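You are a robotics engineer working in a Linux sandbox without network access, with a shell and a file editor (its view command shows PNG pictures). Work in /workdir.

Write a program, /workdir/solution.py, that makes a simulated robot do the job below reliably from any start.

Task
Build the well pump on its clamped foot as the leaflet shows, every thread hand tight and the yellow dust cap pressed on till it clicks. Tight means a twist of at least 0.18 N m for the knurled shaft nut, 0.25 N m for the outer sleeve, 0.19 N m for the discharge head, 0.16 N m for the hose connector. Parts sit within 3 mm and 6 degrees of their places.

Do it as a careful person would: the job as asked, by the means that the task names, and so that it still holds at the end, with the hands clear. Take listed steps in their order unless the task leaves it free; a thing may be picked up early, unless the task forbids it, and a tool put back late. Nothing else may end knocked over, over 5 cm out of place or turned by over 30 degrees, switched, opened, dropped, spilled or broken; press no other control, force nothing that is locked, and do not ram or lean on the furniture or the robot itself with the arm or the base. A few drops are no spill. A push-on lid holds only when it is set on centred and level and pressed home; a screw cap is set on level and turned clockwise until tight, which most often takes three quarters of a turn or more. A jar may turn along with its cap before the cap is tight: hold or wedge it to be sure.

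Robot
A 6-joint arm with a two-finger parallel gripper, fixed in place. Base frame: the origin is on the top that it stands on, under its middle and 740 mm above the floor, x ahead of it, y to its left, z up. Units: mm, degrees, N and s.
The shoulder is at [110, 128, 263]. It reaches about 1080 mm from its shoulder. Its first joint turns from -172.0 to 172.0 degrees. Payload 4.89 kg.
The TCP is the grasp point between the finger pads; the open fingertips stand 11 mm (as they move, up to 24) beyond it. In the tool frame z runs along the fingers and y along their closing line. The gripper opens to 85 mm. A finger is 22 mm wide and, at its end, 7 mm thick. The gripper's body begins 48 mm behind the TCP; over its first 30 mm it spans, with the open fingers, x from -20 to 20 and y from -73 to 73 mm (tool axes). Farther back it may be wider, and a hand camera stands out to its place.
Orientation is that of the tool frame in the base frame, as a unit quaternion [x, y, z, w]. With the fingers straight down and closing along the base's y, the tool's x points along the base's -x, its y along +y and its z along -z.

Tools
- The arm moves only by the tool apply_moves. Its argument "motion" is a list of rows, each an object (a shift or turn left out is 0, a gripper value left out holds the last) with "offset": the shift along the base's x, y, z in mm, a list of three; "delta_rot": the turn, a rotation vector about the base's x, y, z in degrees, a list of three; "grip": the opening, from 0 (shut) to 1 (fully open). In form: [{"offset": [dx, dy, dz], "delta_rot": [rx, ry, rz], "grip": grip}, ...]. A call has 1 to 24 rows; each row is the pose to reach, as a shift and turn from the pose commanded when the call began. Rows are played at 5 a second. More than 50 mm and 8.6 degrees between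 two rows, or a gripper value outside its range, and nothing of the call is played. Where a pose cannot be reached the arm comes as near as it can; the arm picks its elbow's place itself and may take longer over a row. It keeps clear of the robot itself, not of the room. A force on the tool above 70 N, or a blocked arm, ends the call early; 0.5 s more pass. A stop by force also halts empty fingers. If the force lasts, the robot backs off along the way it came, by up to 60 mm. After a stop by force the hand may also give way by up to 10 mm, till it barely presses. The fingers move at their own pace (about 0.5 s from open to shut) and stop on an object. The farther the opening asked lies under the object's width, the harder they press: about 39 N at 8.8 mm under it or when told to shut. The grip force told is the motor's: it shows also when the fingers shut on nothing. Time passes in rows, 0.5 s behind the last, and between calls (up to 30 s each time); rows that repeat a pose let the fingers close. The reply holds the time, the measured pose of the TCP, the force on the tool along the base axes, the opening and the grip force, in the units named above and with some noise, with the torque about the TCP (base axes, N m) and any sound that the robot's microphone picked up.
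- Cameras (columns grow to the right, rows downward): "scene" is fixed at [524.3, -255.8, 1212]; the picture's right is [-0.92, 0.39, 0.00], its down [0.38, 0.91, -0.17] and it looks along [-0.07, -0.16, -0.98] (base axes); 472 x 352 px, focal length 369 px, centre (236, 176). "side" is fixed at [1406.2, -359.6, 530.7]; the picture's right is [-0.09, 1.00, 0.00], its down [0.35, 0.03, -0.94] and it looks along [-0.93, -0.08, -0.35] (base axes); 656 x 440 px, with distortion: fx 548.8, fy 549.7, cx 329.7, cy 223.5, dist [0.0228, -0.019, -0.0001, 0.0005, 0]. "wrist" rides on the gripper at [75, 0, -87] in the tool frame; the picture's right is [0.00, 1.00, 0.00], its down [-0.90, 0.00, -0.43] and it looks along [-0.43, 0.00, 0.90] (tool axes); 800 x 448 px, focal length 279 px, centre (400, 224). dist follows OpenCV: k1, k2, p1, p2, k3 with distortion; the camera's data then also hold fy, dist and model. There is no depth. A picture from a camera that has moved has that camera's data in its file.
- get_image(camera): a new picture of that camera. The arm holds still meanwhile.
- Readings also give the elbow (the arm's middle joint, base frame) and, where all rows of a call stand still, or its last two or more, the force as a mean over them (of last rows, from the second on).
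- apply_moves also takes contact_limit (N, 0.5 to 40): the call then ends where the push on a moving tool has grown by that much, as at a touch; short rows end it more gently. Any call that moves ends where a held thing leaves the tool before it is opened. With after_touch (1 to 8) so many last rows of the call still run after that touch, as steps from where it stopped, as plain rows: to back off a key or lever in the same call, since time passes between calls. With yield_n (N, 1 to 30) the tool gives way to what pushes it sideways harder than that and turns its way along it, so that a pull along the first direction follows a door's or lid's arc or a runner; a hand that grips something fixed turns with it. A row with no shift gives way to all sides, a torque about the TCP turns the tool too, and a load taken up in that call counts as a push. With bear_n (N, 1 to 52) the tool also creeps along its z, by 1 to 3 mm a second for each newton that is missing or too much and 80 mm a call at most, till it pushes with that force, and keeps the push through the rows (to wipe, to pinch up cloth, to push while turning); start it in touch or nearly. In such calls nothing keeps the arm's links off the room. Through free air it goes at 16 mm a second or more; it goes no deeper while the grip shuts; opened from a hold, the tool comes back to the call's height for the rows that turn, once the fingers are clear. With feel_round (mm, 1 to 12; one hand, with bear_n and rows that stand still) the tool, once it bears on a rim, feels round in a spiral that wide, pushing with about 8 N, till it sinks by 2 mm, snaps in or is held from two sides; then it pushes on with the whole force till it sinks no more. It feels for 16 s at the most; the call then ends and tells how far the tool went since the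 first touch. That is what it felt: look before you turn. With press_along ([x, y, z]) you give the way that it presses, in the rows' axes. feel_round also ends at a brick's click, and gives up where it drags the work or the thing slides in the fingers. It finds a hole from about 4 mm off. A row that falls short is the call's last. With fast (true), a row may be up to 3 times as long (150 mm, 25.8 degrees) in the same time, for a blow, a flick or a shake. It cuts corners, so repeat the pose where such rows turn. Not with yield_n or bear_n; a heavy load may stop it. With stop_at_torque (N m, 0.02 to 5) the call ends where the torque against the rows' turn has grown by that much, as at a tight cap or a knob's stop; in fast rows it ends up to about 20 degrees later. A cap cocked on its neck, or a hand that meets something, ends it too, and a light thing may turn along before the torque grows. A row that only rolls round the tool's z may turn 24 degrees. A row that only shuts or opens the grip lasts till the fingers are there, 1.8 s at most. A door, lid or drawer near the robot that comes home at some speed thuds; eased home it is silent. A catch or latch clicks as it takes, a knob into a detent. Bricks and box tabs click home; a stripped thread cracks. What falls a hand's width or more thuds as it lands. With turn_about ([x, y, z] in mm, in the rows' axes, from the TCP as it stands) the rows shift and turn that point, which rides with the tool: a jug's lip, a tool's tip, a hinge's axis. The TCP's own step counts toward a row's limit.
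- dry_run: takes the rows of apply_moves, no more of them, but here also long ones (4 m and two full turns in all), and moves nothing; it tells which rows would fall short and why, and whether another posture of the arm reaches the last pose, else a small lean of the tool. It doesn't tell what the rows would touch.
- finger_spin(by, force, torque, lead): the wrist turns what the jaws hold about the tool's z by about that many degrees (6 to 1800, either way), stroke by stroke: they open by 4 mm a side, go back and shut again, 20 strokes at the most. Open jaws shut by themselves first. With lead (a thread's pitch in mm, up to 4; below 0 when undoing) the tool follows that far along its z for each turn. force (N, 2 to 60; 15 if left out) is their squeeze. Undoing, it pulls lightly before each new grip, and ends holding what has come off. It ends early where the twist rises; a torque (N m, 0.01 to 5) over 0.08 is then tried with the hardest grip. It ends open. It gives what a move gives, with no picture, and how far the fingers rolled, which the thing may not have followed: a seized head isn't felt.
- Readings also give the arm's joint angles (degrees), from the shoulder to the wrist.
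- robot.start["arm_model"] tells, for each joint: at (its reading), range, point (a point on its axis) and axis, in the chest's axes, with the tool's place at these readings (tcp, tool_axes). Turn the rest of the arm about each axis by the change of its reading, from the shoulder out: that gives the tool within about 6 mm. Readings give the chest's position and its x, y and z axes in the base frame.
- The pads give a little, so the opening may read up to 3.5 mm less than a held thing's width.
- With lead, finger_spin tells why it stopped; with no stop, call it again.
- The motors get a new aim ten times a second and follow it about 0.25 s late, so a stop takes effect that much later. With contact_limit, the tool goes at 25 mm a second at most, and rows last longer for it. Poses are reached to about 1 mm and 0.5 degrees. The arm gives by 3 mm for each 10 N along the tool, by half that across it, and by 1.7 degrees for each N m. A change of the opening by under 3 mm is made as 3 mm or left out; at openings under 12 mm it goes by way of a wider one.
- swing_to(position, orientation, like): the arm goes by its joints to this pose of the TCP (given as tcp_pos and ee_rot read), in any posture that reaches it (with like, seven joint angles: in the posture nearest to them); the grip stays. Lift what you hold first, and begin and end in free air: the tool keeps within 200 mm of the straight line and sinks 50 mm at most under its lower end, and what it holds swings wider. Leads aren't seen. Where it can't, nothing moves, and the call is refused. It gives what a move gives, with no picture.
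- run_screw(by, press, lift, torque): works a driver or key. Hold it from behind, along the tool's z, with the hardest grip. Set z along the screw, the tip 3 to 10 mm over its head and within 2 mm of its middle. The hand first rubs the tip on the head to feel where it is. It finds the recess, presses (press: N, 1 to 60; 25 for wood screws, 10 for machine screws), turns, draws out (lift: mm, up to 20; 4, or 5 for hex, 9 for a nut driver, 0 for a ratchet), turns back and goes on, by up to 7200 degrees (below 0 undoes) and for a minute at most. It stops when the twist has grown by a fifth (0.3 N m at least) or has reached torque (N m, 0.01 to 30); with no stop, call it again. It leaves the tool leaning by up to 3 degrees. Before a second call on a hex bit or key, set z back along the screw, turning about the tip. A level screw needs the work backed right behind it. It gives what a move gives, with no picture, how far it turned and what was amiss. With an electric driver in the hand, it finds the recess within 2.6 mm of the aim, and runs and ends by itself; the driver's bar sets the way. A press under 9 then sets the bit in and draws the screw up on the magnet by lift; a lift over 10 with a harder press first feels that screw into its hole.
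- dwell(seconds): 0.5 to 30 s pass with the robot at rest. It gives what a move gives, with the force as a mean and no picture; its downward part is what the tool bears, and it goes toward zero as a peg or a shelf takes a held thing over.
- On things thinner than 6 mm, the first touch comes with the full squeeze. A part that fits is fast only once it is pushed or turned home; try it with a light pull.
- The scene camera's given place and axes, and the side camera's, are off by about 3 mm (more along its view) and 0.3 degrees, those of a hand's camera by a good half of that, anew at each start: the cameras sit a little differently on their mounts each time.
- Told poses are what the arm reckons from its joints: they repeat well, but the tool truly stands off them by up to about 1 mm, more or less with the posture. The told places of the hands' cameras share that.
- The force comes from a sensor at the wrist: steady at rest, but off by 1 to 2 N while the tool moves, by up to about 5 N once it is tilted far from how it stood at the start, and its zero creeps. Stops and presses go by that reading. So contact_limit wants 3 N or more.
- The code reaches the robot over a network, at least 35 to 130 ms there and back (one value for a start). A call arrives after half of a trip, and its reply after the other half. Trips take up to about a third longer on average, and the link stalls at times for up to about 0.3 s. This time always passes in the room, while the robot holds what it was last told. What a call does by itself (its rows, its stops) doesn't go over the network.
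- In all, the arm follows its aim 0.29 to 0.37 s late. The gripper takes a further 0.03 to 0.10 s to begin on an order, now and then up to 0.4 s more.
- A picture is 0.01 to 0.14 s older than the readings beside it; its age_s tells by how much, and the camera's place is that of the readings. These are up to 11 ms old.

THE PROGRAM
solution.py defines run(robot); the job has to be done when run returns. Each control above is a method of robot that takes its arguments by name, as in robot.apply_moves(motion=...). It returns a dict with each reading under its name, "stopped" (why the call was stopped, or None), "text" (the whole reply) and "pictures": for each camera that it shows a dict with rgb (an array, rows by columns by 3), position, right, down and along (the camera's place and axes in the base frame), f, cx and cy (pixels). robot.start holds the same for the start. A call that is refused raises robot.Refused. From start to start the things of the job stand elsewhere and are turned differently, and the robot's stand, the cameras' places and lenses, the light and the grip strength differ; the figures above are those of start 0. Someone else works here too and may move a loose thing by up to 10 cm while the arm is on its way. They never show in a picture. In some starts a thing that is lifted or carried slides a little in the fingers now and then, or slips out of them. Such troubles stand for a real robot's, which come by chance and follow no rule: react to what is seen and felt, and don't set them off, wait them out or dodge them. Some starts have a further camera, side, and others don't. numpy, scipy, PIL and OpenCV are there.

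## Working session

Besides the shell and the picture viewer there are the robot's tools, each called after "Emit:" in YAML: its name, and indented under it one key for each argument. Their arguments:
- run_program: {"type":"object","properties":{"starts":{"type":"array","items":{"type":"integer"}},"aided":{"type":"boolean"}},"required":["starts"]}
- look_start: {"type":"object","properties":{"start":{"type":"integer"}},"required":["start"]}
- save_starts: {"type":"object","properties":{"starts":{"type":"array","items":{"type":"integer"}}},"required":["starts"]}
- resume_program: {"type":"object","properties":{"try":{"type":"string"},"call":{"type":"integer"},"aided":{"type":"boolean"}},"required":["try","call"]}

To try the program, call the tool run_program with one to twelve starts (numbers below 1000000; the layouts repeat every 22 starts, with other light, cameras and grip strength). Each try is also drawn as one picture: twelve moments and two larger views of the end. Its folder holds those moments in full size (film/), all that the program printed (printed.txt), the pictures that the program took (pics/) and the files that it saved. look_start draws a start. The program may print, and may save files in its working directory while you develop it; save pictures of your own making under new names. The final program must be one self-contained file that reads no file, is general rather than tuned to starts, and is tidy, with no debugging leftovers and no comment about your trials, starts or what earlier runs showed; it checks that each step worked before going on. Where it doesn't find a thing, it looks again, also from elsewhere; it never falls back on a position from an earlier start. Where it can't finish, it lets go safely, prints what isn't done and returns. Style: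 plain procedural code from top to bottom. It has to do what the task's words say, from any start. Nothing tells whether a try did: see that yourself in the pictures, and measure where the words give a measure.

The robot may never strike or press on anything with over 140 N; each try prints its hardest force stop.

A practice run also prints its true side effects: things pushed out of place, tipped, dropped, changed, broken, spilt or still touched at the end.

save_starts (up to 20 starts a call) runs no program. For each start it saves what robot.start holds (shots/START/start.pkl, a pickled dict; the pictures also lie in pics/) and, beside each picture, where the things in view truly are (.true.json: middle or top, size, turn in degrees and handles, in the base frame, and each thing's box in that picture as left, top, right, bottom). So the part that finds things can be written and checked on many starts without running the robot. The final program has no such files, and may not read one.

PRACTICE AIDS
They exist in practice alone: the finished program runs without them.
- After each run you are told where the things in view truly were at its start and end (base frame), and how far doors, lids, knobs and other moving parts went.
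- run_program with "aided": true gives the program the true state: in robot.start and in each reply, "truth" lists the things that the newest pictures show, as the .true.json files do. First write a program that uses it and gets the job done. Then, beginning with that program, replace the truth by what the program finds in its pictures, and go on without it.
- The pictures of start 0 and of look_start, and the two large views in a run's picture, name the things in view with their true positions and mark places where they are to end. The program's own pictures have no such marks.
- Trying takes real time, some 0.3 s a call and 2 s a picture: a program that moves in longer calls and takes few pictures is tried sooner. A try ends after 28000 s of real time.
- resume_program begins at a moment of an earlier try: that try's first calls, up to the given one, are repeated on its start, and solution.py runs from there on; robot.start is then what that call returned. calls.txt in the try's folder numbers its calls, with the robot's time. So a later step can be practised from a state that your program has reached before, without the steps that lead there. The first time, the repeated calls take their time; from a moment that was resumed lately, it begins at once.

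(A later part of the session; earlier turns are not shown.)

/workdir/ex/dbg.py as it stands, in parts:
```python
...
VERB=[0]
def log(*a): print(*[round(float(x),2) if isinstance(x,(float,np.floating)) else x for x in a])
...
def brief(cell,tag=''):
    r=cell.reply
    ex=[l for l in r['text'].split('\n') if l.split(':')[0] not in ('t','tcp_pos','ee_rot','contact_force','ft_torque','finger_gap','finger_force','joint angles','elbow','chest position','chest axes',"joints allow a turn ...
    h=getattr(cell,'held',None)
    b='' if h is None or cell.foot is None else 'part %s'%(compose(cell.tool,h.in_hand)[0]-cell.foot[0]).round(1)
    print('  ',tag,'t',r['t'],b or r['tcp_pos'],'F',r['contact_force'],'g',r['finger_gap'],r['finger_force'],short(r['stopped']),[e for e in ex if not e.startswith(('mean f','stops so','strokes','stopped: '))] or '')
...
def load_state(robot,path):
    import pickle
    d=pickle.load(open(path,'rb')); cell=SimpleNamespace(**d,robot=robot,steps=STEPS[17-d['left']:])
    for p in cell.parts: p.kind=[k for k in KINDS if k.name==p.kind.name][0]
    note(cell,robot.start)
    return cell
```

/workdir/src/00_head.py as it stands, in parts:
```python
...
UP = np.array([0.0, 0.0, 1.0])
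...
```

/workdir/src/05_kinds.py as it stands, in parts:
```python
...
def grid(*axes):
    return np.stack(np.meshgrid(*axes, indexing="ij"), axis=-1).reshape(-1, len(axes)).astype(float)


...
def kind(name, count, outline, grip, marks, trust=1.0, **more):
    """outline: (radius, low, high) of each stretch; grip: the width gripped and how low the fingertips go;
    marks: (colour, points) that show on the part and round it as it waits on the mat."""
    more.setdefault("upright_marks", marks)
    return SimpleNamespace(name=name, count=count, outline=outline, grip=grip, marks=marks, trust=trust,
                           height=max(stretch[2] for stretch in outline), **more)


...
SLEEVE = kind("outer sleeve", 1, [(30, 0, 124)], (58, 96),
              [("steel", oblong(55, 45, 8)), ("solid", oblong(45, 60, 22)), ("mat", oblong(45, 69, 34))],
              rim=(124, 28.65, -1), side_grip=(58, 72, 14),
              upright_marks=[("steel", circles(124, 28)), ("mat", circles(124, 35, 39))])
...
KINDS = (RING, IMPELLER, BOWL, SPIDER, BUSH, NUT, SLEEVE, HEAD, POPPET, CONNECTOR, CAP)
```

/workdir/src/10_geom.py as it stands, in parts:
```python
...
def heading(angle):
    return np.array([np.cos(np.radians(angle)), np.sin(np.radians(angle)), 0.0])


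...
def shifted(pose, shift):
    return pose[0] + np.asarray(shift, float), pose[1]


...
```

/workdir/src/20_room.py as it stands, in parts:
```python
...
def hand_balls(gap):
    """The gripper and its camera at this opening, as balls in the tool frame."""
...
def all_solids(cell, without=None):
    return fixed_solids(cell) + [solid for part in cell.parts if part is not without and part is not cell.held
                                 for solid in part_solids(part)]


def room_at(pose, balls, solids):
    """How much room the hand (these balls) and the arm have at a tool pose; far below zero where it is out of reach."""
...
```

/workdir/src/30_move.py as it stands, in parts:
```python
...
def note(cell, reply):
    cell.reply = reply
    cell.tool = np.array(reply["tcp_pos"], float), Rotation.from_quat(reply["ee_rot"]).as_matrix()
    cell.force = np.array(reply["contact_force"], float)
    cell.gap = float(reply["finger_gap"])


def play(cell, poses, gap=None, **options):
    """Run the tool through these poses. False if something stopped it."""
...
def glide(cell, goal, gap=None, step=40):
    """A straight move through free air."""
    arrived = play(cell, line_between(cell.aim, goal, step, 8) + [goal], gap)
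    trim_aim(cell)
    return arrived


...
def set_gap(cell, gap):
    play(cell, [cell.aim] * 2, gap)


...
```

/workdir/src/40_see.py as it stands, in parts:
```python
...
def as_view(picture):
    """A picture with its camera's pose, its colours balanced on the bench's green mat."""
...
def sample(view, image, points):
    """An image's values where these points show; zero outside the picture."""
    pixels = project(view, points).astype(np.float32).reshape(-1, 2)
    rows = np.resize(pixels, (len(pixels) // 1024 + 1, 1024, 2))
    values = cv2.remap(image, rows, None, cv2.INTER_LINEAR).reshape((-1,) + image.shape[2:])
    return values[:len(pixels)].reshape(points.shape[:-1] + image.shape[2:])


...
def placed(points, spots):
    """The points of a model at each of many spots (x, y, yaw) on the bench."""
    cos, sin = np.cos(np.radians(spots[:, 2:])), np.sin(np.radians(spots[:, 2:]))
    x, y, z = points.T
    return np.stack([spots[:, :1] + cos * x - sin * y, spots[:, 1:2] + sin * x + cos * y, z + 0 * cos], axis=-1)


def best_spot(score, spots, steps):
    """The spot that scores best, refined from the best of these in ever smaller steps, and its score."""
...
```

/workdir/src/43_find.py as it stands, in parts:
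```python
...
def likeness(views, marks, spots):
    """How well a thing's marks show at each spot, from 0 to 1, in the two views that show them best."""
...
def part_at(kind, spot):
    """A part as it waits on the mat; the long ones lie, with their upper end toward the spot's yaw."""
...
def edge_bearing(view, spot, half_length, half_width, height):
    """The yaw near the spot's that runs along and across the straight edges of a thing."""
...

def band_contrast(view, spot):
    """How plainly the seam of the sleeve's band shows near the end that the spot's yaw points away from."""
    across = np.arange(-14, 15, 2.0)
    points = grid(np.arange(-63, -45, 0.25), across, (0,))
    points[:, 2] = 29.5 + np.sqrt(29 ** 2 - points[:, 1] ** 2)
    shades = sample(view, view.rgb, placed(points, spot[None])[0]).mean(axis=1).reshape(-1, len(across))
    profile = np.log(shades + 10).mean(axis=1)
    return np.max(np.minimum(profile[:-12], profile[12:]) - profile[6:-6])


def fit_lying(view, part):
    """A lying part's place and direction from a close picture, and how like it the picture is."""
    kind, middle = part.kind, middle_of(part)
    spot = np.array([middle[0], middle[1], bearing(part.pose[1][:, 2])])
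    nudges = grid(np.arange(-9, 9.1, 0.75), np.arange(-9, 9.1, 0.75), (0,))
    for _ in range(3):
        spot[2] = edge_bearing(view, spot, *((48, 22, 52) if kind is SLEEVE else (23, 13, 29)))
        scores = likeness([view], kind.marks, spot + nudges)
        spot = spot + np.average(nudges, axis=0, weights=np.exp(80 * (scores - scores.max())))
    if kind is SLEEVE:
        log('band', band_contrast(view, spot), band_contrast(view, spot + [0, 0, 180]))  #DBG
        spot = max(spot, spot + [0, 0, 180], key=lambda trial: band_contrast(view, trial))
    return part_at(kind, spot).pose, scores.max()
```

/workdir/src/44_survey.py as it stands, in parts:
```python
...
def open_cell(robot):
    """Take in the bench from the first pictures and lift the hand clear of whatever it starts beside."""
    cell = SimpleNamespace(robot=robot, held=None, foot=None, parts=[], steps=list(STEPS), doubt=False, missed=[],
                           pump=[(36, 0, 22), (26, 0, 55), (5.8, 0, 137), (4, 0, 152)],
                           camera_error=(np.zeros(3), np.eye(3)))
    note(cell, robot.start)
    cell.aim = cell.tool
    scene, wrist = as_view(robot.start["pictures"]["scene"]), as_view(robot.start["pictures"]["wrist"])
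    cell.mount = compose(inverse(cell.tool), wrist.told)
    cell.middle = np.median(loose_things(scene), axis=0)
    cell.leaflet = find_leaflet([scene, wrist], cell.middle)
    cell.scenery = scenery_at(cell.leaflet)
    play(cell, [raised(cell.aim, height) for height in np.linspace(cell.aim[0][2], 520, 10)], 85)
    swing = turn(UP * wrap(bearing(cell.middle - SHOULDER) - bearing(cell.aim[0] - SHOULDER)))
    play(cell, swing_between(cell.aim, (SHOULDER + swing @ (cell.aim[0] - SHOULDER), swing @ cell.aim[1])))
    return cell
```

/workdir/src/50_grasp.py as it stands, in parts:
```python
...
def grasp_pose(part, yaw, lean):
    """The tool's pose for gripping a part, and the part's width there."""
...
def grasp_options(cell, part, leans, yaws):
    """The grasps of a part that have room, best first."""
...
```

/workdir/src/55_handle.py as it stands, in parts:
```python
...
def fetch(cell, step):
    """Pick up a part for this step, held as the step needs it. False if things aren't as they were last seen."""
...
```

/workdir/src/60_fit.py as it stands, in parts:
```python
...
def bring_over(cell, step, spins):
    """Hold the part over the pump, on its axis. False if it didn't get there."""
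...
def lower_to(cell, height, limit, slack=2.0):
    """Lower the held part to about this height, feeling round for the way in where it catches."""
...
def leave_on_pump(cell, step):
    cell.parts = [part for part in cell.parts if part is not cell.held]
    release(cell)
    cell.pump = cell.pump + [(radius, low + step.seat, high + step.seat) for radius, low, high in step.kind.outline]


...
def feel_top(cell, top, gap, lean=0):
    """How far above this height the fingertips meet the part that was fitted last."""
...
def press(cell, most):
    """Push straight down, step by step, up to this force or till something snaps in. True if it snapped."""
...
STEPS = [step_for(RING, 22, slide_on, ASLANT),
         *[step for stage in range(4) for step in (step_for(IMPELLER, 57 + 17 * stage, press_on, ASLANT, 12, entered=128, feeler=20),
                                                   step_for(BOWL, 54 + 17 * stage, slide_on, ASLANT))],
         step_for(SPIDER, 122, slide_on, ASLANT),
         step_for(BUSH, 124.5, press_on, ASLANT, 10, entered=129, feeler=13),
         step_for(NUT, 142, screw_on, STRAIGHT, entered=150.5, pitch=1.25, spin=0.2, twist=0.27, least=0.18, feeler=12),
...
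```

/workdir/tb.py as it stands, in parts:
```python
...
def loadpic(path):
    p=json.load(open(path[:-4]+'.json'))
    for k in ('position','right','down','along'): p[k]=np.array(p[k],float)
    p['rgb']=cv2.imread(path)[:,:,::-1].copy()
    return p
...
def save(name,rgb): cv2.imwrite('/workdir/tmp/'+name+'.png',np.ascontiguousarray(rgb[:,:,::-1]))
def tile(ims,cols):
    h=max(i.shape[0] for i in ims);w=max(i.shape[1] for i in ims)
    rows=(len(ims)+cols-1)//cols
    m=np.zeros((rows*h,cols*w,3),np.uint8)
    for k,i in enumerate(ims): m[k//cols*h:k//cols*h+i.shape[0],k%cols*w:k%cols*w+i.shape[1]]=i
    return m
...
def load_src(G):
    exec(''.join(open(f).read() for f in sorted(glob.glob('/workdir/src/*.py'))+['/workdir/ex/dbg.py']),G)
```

View /workdir/tmp/a.png

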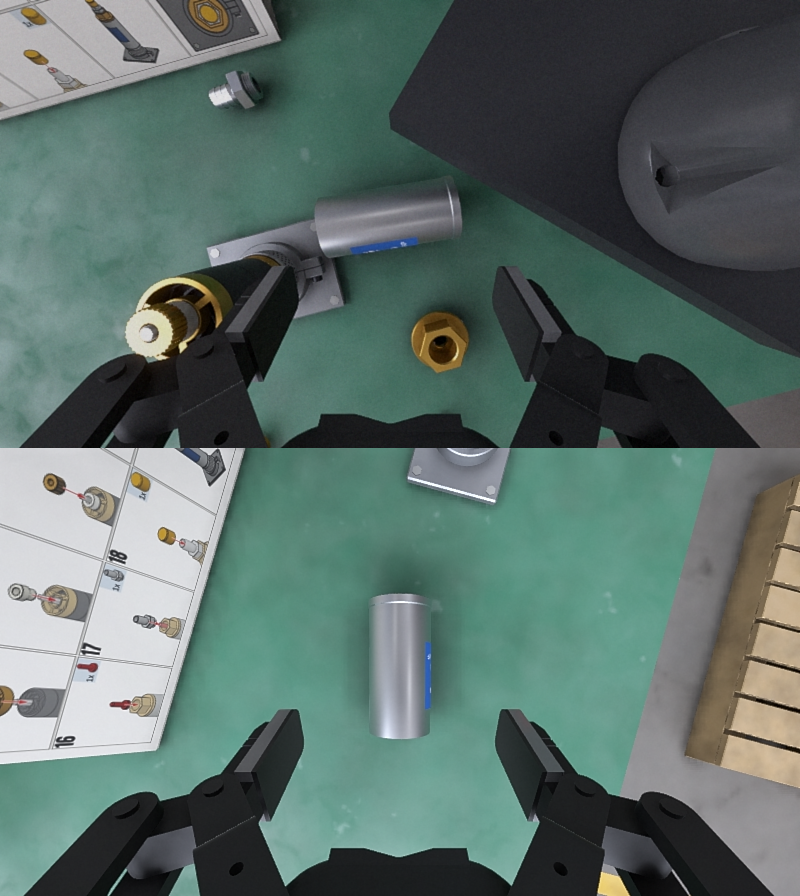

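```bash
cd /workdir && for s in 030_start1 030_start4 030_start5 030_start6 030_start7 030_start18 029_start0 029_start2; do echo "$s $(./pr $s | grep '^calib' | cut -c7-24) : $(./pr $s | grep pushed | sed 's/.*part \(.*\) F \(.*\) g.*/\1/' | tr -s ' ' | tr '\n' ' ')"; done; grep -h "" runs/030_start6/printed.txt | grep -A0 "off axis \[" | sed 's/.*off axis//' | tr -s ' ' | tr '\n' ' '
cat > tmp/s.py <<'E'
from tb import *
import sys
load_src(globals())
items=[]
for d in sorted(glob.glob('/workdir/runs/02[5-9]*')+glob.glob('/workdir/runs/03*')):
    last=None
    for f in sorted(glob.glob(d+'/pics/*wrist.json')):
        j=json.load(open(f))
        if abs(j['position'][2]-294)<3 and j['along'][2]<-0.95:
            p=loadpic(f[:-5]+'.png'); v=as_view(p)
            c=v.camera[0]
            spots=grid(np.arange(-12,13,3)+c[0],np.arange(-12,13,3)+c[1],range(0,180,10))
            spot,sc=best_spot(lambda s:likeness([v],SLEEVE.marks,s),spots,(3,3,8))
            if sc>0.7 and (last is None or np.linalg.norm(last-spot[:2])>15):
                last=spot[:2]; items.append((d.split('/')[-1],f,spot,sc))
pickle.dump(items,open('/workdir/tmp/sleeves.pkl','wb')); print(len(items))
E
python3 tmp/s.py
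```

```text
030_start1 [ 325.61 -253.87   : [ 0.7 -0.5 60. ] [ 0.2 -0.4 76.4] [ 0.5 -0.3 96.6] [ 0.3 -0.2 112.8] [ 0.4 -0.7 128.7] 
030_start4 [ 299.73 -409.1    : [ 0.1 -0.4 59.1] [ 0.4 -0.5 73.9] [ 0.3 -0.4 90.6] [ 0.1 -0.7 108.1] [ -0. -0.3 124.3] 
030_start5 [ 460.07 -149.5    : [-0.2 0.5 56.7] [ 0.2 0.2 73.5] [ 0. 0.1 90.7] [ 0.1 0.3 107.7] [ 0.3 -0.3 127.2] 
030_start6 [ 459.52 -151.84   : [ 1.4 1.1 60.6] [ 0.4 1.1 74. ] [ 0.1 1.2 90.6] [ 1.4 1.4 109.2] [ -0.5 1.3 127. ] 
030_start7 [ 299.96 -409.99   : [-0.3 -0. 62.2] [ 0.1 0.5 76.5] [ 0.5 0.5 92. ] [ 0.2 -0.4 112.1] [ 0.4 -0.2 127. ] 
030_start18 [ 290.14 -430.6    : [ 0.2 -0. 56.7] [ 0.3 -0. 79.2] [-0.3 0.2 96.1] [ 0.1 -0. 108.8] [ 0.4 -0.3 128.7] 
029_start0 [ 289.22 -431.9    : [-0.2 0.6 57. ] [ 0.3 0.3 73.4] [-0.2 0.1 90.6] [ -0.2 -0.1 112.3] 
029_start2 [ 290.22 -290.06   : [ 0.2 0. 62.1] [ 0.1 -0.2 73.4] [ 0.5 0.1 90.6] [ 0.1 -0.2 111.2] 
 [-0.52 0.84] --  [-0.52 -0.16] --  [-0.52 -0.16] --  [-0.52 0.84] --  [-0.52 0.84] --  [ 0.48 -0.16] --  [0.48 0.84] --  [-0.52 -0.16] --  [-0.52 0.84] --  [-0.52 0.84] --  [ 0.48 -0.16] --  [0.48 0.84] --  [-0.52 1.84] --  [-0.52 0.84] --  [-0.52 -0.16] --  [0.48 0.84] 25
```

```bash
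cd /workdir && cat > tmp/s2.py <<'E'
from tb import *
load_src(globals())
items=pickle.load(open('/workdir/tmp/sleeves.pkl','rb'))
def sleeve_ends(view, spot):
    """The lying sleeve's spot, from its two ends and the seam of the band near its lower end, and how plain the seam is."""
    along, across = np.arange(-85, 85.1, 0.25), np.arange(-20, 21, 2.0)
    points = grid(along, across, (0,))
    points[:, 2] = 29.5 + np.sqrt(29 ** 2 - points[:, 1] ** 2)
    shades = np.log(sample(view, view.rgb, placed(points, spot[None])[0]) + 10).reshape(len(along), len(across), 3)
    edges = np.sqrt(np.linalg.norm(ndimage.gaussian_filter1d(shades, 2, axis=0, order=1), axis=2)).mean(axis=1)
    return along,shades,edges
ims=[]
for name,f,spot,sc in items:
    v=as_view(loadpic(f[:-5]+'.png'))
    for _ in range(2): spot[2]=edge_bearing(v,spot,48,22,52)
    al,sh,e=sleeve_ends(v,spot)
    im=np.clip(np.exp(sh)-10,0,255).astype(np.uint8).transpose(1,0,2)
    im=cv2.resize(im,(len(al),30)); pl=np.zeros((45,len(al),3),np.uint8)
    cv2.polylines(pl,[np.column_stack([np.arange(len(al)),44-e*100]).astype(np.int32)],False,(255,255,0))
    cv2.putText(pl,name,(280,14),0,.45,(255,255,255))
    ims.append(np.vstack([im,pl]))
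save('a',tile(ims,2))
E
python3 tmp/s2.py
```

```text
(no output)
```

View /workdir/tmp/a.png

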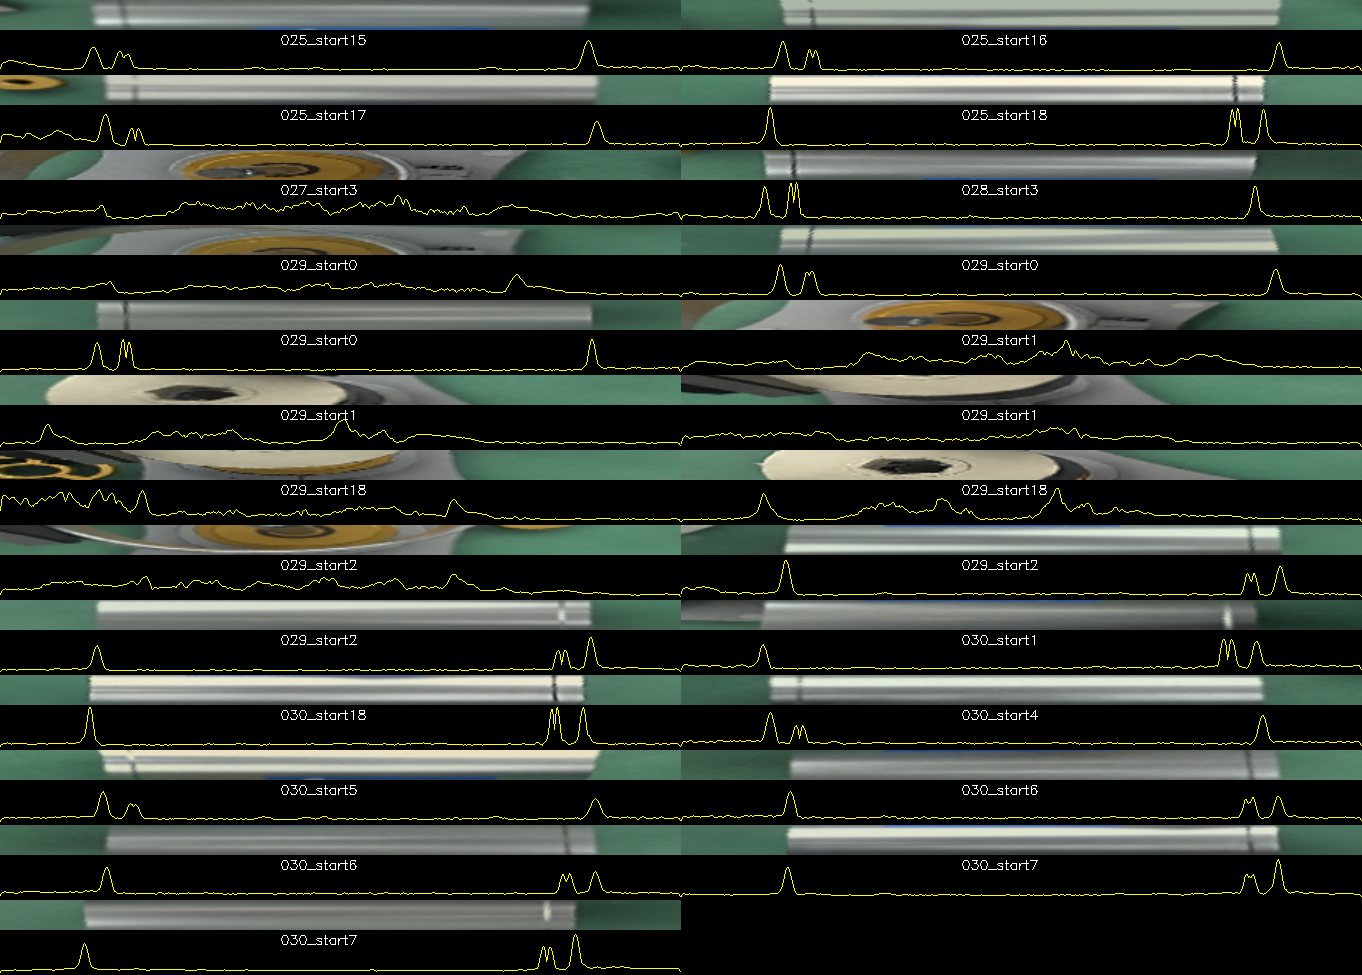

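```bash
cd /workdir && python3 - <<'E'
def sub(f,a,b):
    s=open(f).read(); assert a in s,(f,a); open(f,'w').write(s.replace(a,b,1))
def cut(f,a,b,new=''):
    s=open(f).read(); i=s.index(a); j=s.index(b,i); open(f,'w').write(s[:i]+new+s[j:])
D='src/43_find.py'
cut(D,'def band_contrast','def fit_lying','''def sleeve_ends(view, spot):
    """The lying sleeve's spot, from its two ends and the seam of the band at its lower end, and how plainly they show."""
    along, across = np.arange(-85, 85.1, 0.25), np.arange(-20, 21, 2.0)
    points = grid(along, across, (0,))
    points[:, 2] = 29.5 + np.sqrt(29 ** 2 - points[:, 1] ** 2)
    shades = np.log(sample(view, view.rgb, placed(points, spot[None])[0]) + 10).reshape(len(along), len(across), 3)
    edges = np.sqrt(np.linalg.norm(ndimage.gaussian_filter1d(shades, 2, axis=0, order=1), axis=2)).mean(axis=1)
    edges = ndimage.gaussian_filter1d(edges, 2)
    trials = grid(np.arange(-20, 20.1, 0.25), (1, -1))
    low, seam, plain, high = (np.interp(trials[:, 0] + trials[:, 1] * at, along, edges) for at in (-61.7, -54.3, 54.3, 61.7))
    scores = np.cbrt(np.maximum(low - plain, 0) * np.maximum(seam - plain, 0) * np.maximum(high - plain, 0))
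    shift, way = trials[np.argmax(scores)]
    return spot + heading(spot[2]) * shift + [0, 0, 90 - 90 * way], scores.max()


''')
cut(D,"    if kind is SLEEVE:\n        log('band'","    return part_at(kind, spot).pose","""    if kind is SLEEVE:
        spot, plain = sleeve_ends(view, spot)
        log('band', spot, plain)  #DBG
        return part_at(kind, spot).pose, 8 * plain
""")
sub('src/30_move.py','    cell.gap = float(reply["finger_gap"])\n','    cell.gap = float(reply["finger_gap"])\n    cell.clicks += any(line.startswith("heard") and ("snap" in line or "click" in line) for line in reply["text"].split("\\n"))\n')
sub('src/44_survey.py','missed=[],','missed=[], clicks=0,')
sub('ex/dbg.py',"    note(cell,robot.start)\n","    cell.clicks=0; note(cell,robot.start)\n")
E
cat > tmp/s3.py <<'E'
from tb import *
load_src(globals())
for name,f,spot,sc in pickle.load(open('/workdir/tmp/sleeves.pkl','rb')):
    v=as_view(loadpic(f[:-5]+'.png'))
    print(name,end=' '); fit_lying(v,part_at(SLEEVE,spot))
E
python3 tmp/s3.py; grep " 1421.2 " runs/030_start18/calls.txt
./mk <<'E'
def run(robot):
    cell=load_state(robot,'/workdir/runs/030_start18/state16.pkl'); VERB[0]=1
    step=cell.steps[0]; cell.surveyed=False
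    fetch(cell,step); bring_over(cell, step, range(0, 360, 15)); lower_to(cell, step.seat + 1.5, step.push)
    for k in range(2): note(cell,robot.dwell(seconds=1)); brief(cell,'dwell')
    part=cell.held; grip=cell.aim
    leave_on_pump(cell, step)
    def pull():
        glide(cell,shifted(cell.aim,UP*25),45); glide(cell,grip,45); set_gap(cell,20)
        for k in range(5): play(cell,[shifted(cell.aim,UP*0.5)]*3)
        set_gap(cell,45); glide(cell,shifted(cell.aim,UP*25),45)
    top=step.seat + step.kind.height
    feel_top(cell,top,0); pull(); feel_top(cell,top,0)
    press(cell,50); feel_top(cell,top,0); pull(); feel_top(cell,top,0)
E
```

```text
025_start15 band [ 258.13 -191.62  164.67] 0.19
025_start16 band [ 325.47 -404.67    3.  ] 0.21
025_start17 band [416.16 -83.21  84.79] 0.18
025_start18 band [ 201.09 -371.32  227.27] 0.29
027_start3 band [ 290.41 -411.33  298.61] 0.04
028_start3 band [ 302.39 -254.11  156.58] 0.26
029_start0 band [ 305.61 -424.77  128.24] 0.06
029_start0 band [ 125.37 -504.84  100.65] 0.24
029_start0 band [ 525.79 -500.65  133.12] 0.23
029_start1 band [ 342.49 -247.75  119.31] 0.04
029_start1 band [ 325.37 -250.36  264.51] 0.07
029_start1 band [ 316.15 -224.92   49.02] 0.04
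029_start18 band [ 278.28 -399.42   46.33] 0.07
029_start18 band [ 294.58 -425.37  264.77] 0.06
029_start2 band [ 280.74 -258.25   40.16] 0.04
029_start2 band [ 229.97 -410.53  186.01] 0.24
029_start2 band [ 538.05 -311.43  280.93] 0.2
030_start1 band [ 215.44 -178.04  308.21] 0.22
030_start18 band [ 201.17 -370.07  227.3 ] 0.29
030_start4 band [ 189.41 -268.16    0.26] 0.2
030_start5 band [ 313.57 -240.12   75.61] 0.21
030_start6 band [460.51 -43.92 177.71] 0.17
030_start6 band [667.78  -1.86 180.28] 0.18
030_start7 band [ 189.41 -317.27  209.82] 0.21
030_start7 band [ 295.57 -658.88  286.46] 0.22
600 1421.2 s apply_moves
```

```bash
cd /workdir && sed -i 's/pose, 8 \* plain/pose, 4 * plain/' src/43_find.py
```

```text
(no output)
```

Emit:
resume_program:
  try: "030_start18"
  call: 600

```text
start 18: the program ran to its end; ended at 1514 s after 65 calls; force stops 0; side effects: wp cap is still touched; picture: runs/031_start18/film.png
truly, at the start (base frame, mm): strainer ring middle [392.0, -541.0, 11.0], turned 104.0 degrees; stage impeller middle [238.0, -586.0, 5.0], turned 103.0 degrees; diffuser bowl middle [447.0, -425.0, 10.0], turned -72.0 degrees; stage impeller middle [557.0, -493.0, 5.0], turned 11.0 degrees; diffuser bowl middle [498.0, -813.0, 10.0], turned 71.0 degrees; stage impeller middle [376.0, -338.0, 5.0], turned 120.0 degrees; diffuser bowl middle [472.0, -621.0, 10.0], turned 129.0 degrees; stage impeller middle [624.0, -691.0, 5.0], turned -46.0 degrees; diffuser bowl middle [597.0, -566.0, 10.0], turned 80.0 degrees; bearing spider middle [222.0, -478.0, 6.0], turned -6.0 degrees; shaft bush middle [507.0, -694.0, 9.0], turned 34.0 degrees; valve poppet middle [365.0, -404.0, 17.0], turned -29.0 degrees; knurled shaft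 nut middle [89.0, -292.0, 5.0], turned -120.0 degrees; outer sleeve middle [202.0, -370.0, 30.0], turned -133.0 degrees; discharge head middle [217.0, -229.0, 18.0], turned 15.0 degrees; hose connector middle [524.0, -374.0, 16.0], turned -64.0 degrees
truly, at the end (base frame, mm): strainer ring middle [290.0, -432.0, 33.0], turned 88.0 degrees; stage impeller middle [290.0, -432.0, 79.0], turned 135.0 degrees; diffuser bowl middle [290.0, -432.0, 64.0], turned -86.0 degrees; stage impeller middle [290.0, -432.0, 96.0], turned 15.0 degrees; diffuser bowl middle [290.0, -431.0, 115.0], turned -49.0 degrees; stage impeller middle [290.0, -432.0, 62.0], turned 136.0 degrees; diffuser bowl middle [290.0, -432.0, 81.0], turned 115.0 degrees; stage impeller middle [290.0, -432.0, 113.0], turned 15.0 degrees; diffuser bowl middle [290.0, -432.0, 98.0], turned 65.0 degrees; bearing spider middle [290.0, -431.0, 128.0], turned 23.0 degrees; shaft bush middle [290.0, -431.0, 134.0], turned 47.0 degrees; valve poppet middle [290.0, -430.0, 190.0], turned 77.0 degrees; knurled shaft nut middle [290.0, -431.0, 147.0], turned -152.0 degrees; outer sleeve middle [290.0, -431.0, 106.0], turned 44.0 degrees; discharge head middle [290.0, -431.0, 176.0], turned 6.0 degrees; hose connector middle [290.0, -431.0, 208.0], turned 20.0 degrees
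[-1.6, 8.2, 34.9] g 0.0 25.8  
    t 1480.9 [290.4, -431.1, 255.1] F [-1.5, 8.7, 37.6] g 0.0 25.7  
   press t 1480.9 [290.4, -431.1, 255.1] F [-1.5, 8.7, 37.6] g 0.0 25.7  
    t 1481.9 [290.4, -431.1, 255.1] F [-1.7, 8.8, 37.3] g 0.0 26.1  
   press t 1481.9 [290.4, -431.1, 255.1] F [-1.7, 8.8, 37.3] g 0.0 26.1  
    t 1482.9 [290.4, -431.1, 255.1] F [-1.6, 9.3, 39.9] g 0.0 26.0  
   press t 1482.9 [290.4, -431.1, 255.1] F [-1.6, 9.3, 39.9] g 0.0 26.0  
    t 1483.9 [290.4, -431.1, 255.0] F [-2.2, 9.6, 42.5] g 0.0 25.7  
   press t 1483.9 [290.4, -431.1, 255.0] F [-2.2, 9.6, 42.5] g 0.0 25.7  
    t 1484.8 [290.4, -431.1, 255.0] F [-2.0, 10.6, 44.7] g 0.0 25.6  
   press t 1484.8 [290.4, -431.1, 255.0] F [-2.0, 10.6, 44.7] g 0.0 25.6  
    t 1485.8 [290.4, -431.1, 255.0] F [-2.2, 10.8, 47.0] g 0.0 25.7  
   press t 1485.8 [290.4, -431.1, 255.0] F [-2.2, 10.8, 47.0] g 0.0 25.7  
    t 1486.8 [290.4, -431.1, 255.0] F [-2.1, 11.2, 47.5] g 0.0 26.3  
   press t 1486.8 [290.4, -431.1, 255.0] F [-2.1, 11.2, 47.5] g 0.0 26.3  
    t 1487.8 [290.4, -431.2, 255.0] F [-2.2, 11.8, 49.6] g 0.0 26.1  
   press t 1487.8 [290.4, -431.2, 255.0] F [-2.2, 11.8, 49.6] g 0.0 26.1  
    t 1488.8 [290.4, -431.2, 255.0] F [-2.5, 11.9, 52.2] g 0.0 25.9  
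   press t 1488.8 [290.4, -431.2, 255.0] F [-2.5, 11.9, 52.2] g 0.0 25.9  
    t 1490.4 [289.8, -430.2, 277.0] F [0.4, -0.8, -0.3] g 0.0 29.2  
    t 1491.6 [289.9, -430.4, 277.1] F [0.3, -0.9, -0.1] g 0.0 28.8  
   {'contact_limit': 4} t 1493.5 [289.9, -430.4, 255.6] F [-0.3, -0.3, 1.6] g 0.0 25.8 TOUCH 
  top 0.4
    t 1494.7 [289.8, -430.4, 280.4] F [0.4, -0.5, 0.0] g 44.8 0.0  
    t 1495.9 [290.3, -431.0, 244.1] F [1.2, -0.2, 0.3] g 44.8 0.2  
    t 1498.0 [290.3, -431.0, 244.3] F [0.9, -0.4, 0.6] g 26.9 34.3  
    t 1499.3 [290.3, -431.0, 244.3] F [0.6, -0.4, 0.6] g 26.9 34.4  
    t 1501.7 [290.3, -431.0, 244.3] F [0.9, -1.0, -2.2] g 26.9 35.3  
    t 1503.1 [290.3, -431.0, 244.3] F [0.7, -0.5, -2.4] g 26.9 35.4  
    t 1504.5 [290.3, -431.0, 244.3] F [0.5, -1.1, -5.6] g 26.9 35.5  
    t 1505.8 [290.3, -431.0, 244.4] F [1.1, -0.7, -5.9] g 26.9 34.8  
    t 1508.6 [290.5, -430.9, 243.3] F [0.9, -0.6, 0.2] g 44.8 0.1  
    t 1509.8 [290.2, -431.0, 272.0] F [0.3, -1.0, -0.2] g 44.8 0.1  
    t 1511.0 [290.5, -430.9, 277.0] F [0.2, -1.1, -0.6] g 44.8 0.0  
    t 1512.4 [290.5, -430.8, 276.9] F [0.4, -1.1, 0.0] g 0.0 28.9  
   {'contact_limit': 4} t 1514.3 [290.1, -430.7, 255.4] F [0.1, 0.2, 1.7] g 0.0 25.7 TOUCH 
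  top 0.2
```

```bash
cd /workdir; ./pr 031_start18 | grep -v "   press" | sed -n '8,46p'
```

```text
    t 1434.7 [105.2, -497.0, 27.8] F [-0.2, 0.2, 0.8] g 26.9 36.2  
  grip [-2.32 -0.35  0.  ] -0.11 0.62 26.9 36.2 y -0.58
    t 1436.5 part [-185.4  -66.3   44.5] F [-0.4, -0.1, -0.6] g 26.9 35.5  
    t 1440.2 part [  0.5  -0.  245.2] F [-0.3, -1.0, 0.6] g 26.9 35.5  
    t 1441.4 part [  0.2  -0.  245. ] F [-0.2, -1.4, 0.9] g 26.9 35.9  
    t 1442.6 part [  0.2  -0.  245. ] F [-0.1, -1.2, 0.8] g 26.9 35.4  
   L6 t 1445.0 part [ -0.   -0.2 216.2] F [-0.3, -0.8, 2.1] g 26.9 36.0 TOUCH 
   dwell t 1446.6 part [ -0.   -0.2 216.3] F [-0.5, -0.7, 1.5] g 26.9 36.0  
   dwell t 1448.2 part [ -0.   -0.2 216.3] F [-0.7, -0.7, 1.6] g 26.9 35.6  
    t 1449.6 [290.6, -430.9, 244.0] F [-0.3, -0.4, 0.0] g 40.9 0.0  
    t 1451.0 [290.0, -430.1, 277.0] F [-0.3, -0.1, -0.3] g 40.9 0.0  
    t 1452.4 [290.0, -430.2, 277.1] F [-0.2, 0.1, -0.4] g 0.0 22.4  
   L4 t 1454.3 [290.0, -430.3, 255.9] F [-0.2, -0.9, 0.3] g 0.0 22.4 TOUCH ['heard: snap']
  top 0.7
    t 1455.5 [290.0, -430.3, 281.4] F [-0.1, -0.4, 0.0] g 45.6 0.0  
    t 1456.7 [290.3, -430.7, 243.9] F [0.0, -0.8, 0.4] g 45.6 0.0  
    t 1458.3 [290.3, -430.8, 244.8] F [0.0, -0.9, 0.6] g 26.9 31.5  
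    t 1459.7 [290.3, -430.8, 244.8] F [-0.3, -0.8, 0.5] g 26.9 31.3  
    t 1461.1 [290.3, -430.8, 244.8] F [0.0, -0.9, 0.7] g 26.9 32.1  
    t 1462.5 [290.3, -430.8, 244.8] F [0.3, -1.1, -2.6] g 26.9 31.9  
    t 1463.8 [290.3, -430.8, 244.8] F [0.0, -0.8, -2.6] g 26.9 31.5  
    t 1465.2 [290.3, -430.8, 244.8] F [-0.1, -1.3, -5.8] g 26.9 31.8  
    t 1467.0 [290.3, -430.8, 244.7] F [0.0, -0.8, 0.4] g 44.8 0.1  
    t 1468.2 [290.3, -430.7, 272.1] F [0.3, -0.6, -0.1] g 44.8 0.1  
    t 1469.4 [290.3, -430.8, 277.5] F [0.4, -0.6, -0.3] g 44.8 0.2  
    t 1471.0 [290.4, -430.8, 277.5] F [-0.1, -0.7, 0.0] g 0.0 28.9  
   L4 t 1473.0 [290.6, -430.9, 255.6] F [0.5, -0.4, 1.6] g 0.0 25.5 TOUCH 
  top 0.4
    t 1474.0 [290.6, -430.9, 255.4] F [0.3, 0.6, 5.4] g 0.0 26.0  
    t 1475.0 [290.7, -431.0, 255.3] F [-0.2, 2.6, 12.8] g 0.0 26.0  
    t 1475.9 [290.7, -431.0, 255.2] F [-0.7, 3.7, 17.7] g 0.0 25.5  
    t 1476.9 [290.7, -431.0, 255.1] F [-0.8, 5.1, 22.6] g 0.0 25.9  
    t 1477.9 [290.4, -431.1, 255.2] F [-1.2, 6.4, 27.7] g 0.0 26.1  
    t 1478.9 [290.4, -431.1, 255.2] F [-1.0, 7.0, 30.2] g 0.0 26.3  
    t 1479.9 [290.4, -431.1, 255.1] F [-1.6, 8.2, 34.9] g 0.0 25.8  
    t 1480.9 [290.4, -431.1, 255.1] F [-1.5, 8.7, 37.6] g 0.0 25.7  
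    t 1481.9 [290.4, -431.1, 255.1] F [-1.7, 8.8, 37.3] g 0.0 26.1  
    t 1482.9 [290.4, -431.1, 255.1] F [-1.6, 9.3, 39.9] g 0.0 26.0  
    t 1483.9 [290.4, -431.1, 255.0] F [-2.2, 9.6, 42.5] g 0.0 25.7  
```

```bash
cd /workdir && cat > tmp/g.py <<'E'
from tb import *
load_src(globals())
def st(path):
    d=pickle.load(open(path,'rb')); cell=SimpleNamespace(**d,steps=STEPS[17-d['left']:],reply={'joint angles':[0]*7})
    for p in cell.parts: p.kind=[k for k in KINDS if k.name==p.kind.name][0]
    return cell
if __name__=='__main__':
    cell=st('/workdir/runs/030_start1/state12.pkl')
    p=[p for p in cell.parts if p.kind is SLEEVE][0]; p.pose=part_at(SLEEVE,(214,-180,308.2)).pose
    for along in (40,50,62,72,85):
        SLEEVE.side_grip=(58,along,14)
        for yaw in (308.2,128.2):
            print(along,yaw,[round(room_at(grasp_pose(p,yaw,l)[0],hand_balls(72),all_solids(cell,p))) for l in range(-45,46,5)], [(g.lean,round(g.score)) for g in grasp_options(cell,p,range(-45,46,5),(yaw,))])
E
python3 tmp/g.py
```

```text
40 308.2 [-19, -8, -4, -7, -10, -11, -1000, -1000, -1000, -1000, -1000, -1000, -1000, -1000, -1000, -1000, -1000, -1000, -1000] []
40 128.2 [-1000, -1000, -1000, -1000, -1000, -1000, -1000, -1000, -1000, -1000, -1000, -1000, -1000, -11, -10, -7, -4, -8, -19] []
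50 308.2 [-23, -13, -1, -1, -4, -6, -9, -1000, -1000, -1000, -1000, -1000, -1000, -1000, -1000, -1000, -1000, -1000, -1000] []
50 128.2 [-1000, -1000, -1000, -1000, -1000, -1000, -1000, -1000, -1000, -1000, -1000, -1000, -9, -6, -4, -1, -2, -13, -23] []
62 308.2 [-26, -17, -10, 0, 4, 1, -1, -1000, -1000, -1000, -1000, -1000, -1000, -1000, -1000, -1000, -1000, -1000, -1000] []
62 128.2 [-1000, -1000, -1000, -1000, -1000, -1000, -1000, -1000, -1000, -1000, -1000, -1000, -1, -2, -3, -3, -10, -17, -26] []
72 308.2 [-28, -24, -17, -8, 2, 8, 5, 3, -1000, -1000, -1000, -1000, -1000, -1000, -1000, -1000, -1000, -1000, -1000] []
72 128.2 [-1000, -1000, -1000, -1000, -1000, -1000, -1000, -1000, -1000, -1000, -1000, 0, -2, -3, -3, -8, -17, -24, -28] []
85 308.2 [-32, -30, -24, -16, -7, 1, 8, 13, -1000, -1000, -1000, -1000, -1000, -1000, -1000, -1000, -1000, -1000, -1000] []
85 128.2 [-1000, -1000, -1000, -1000, -1000, -1000, -1000, -1000, -1000, -1000, -1000, -3, -3, -3, -7, -16, -24, -30, -32] []
```

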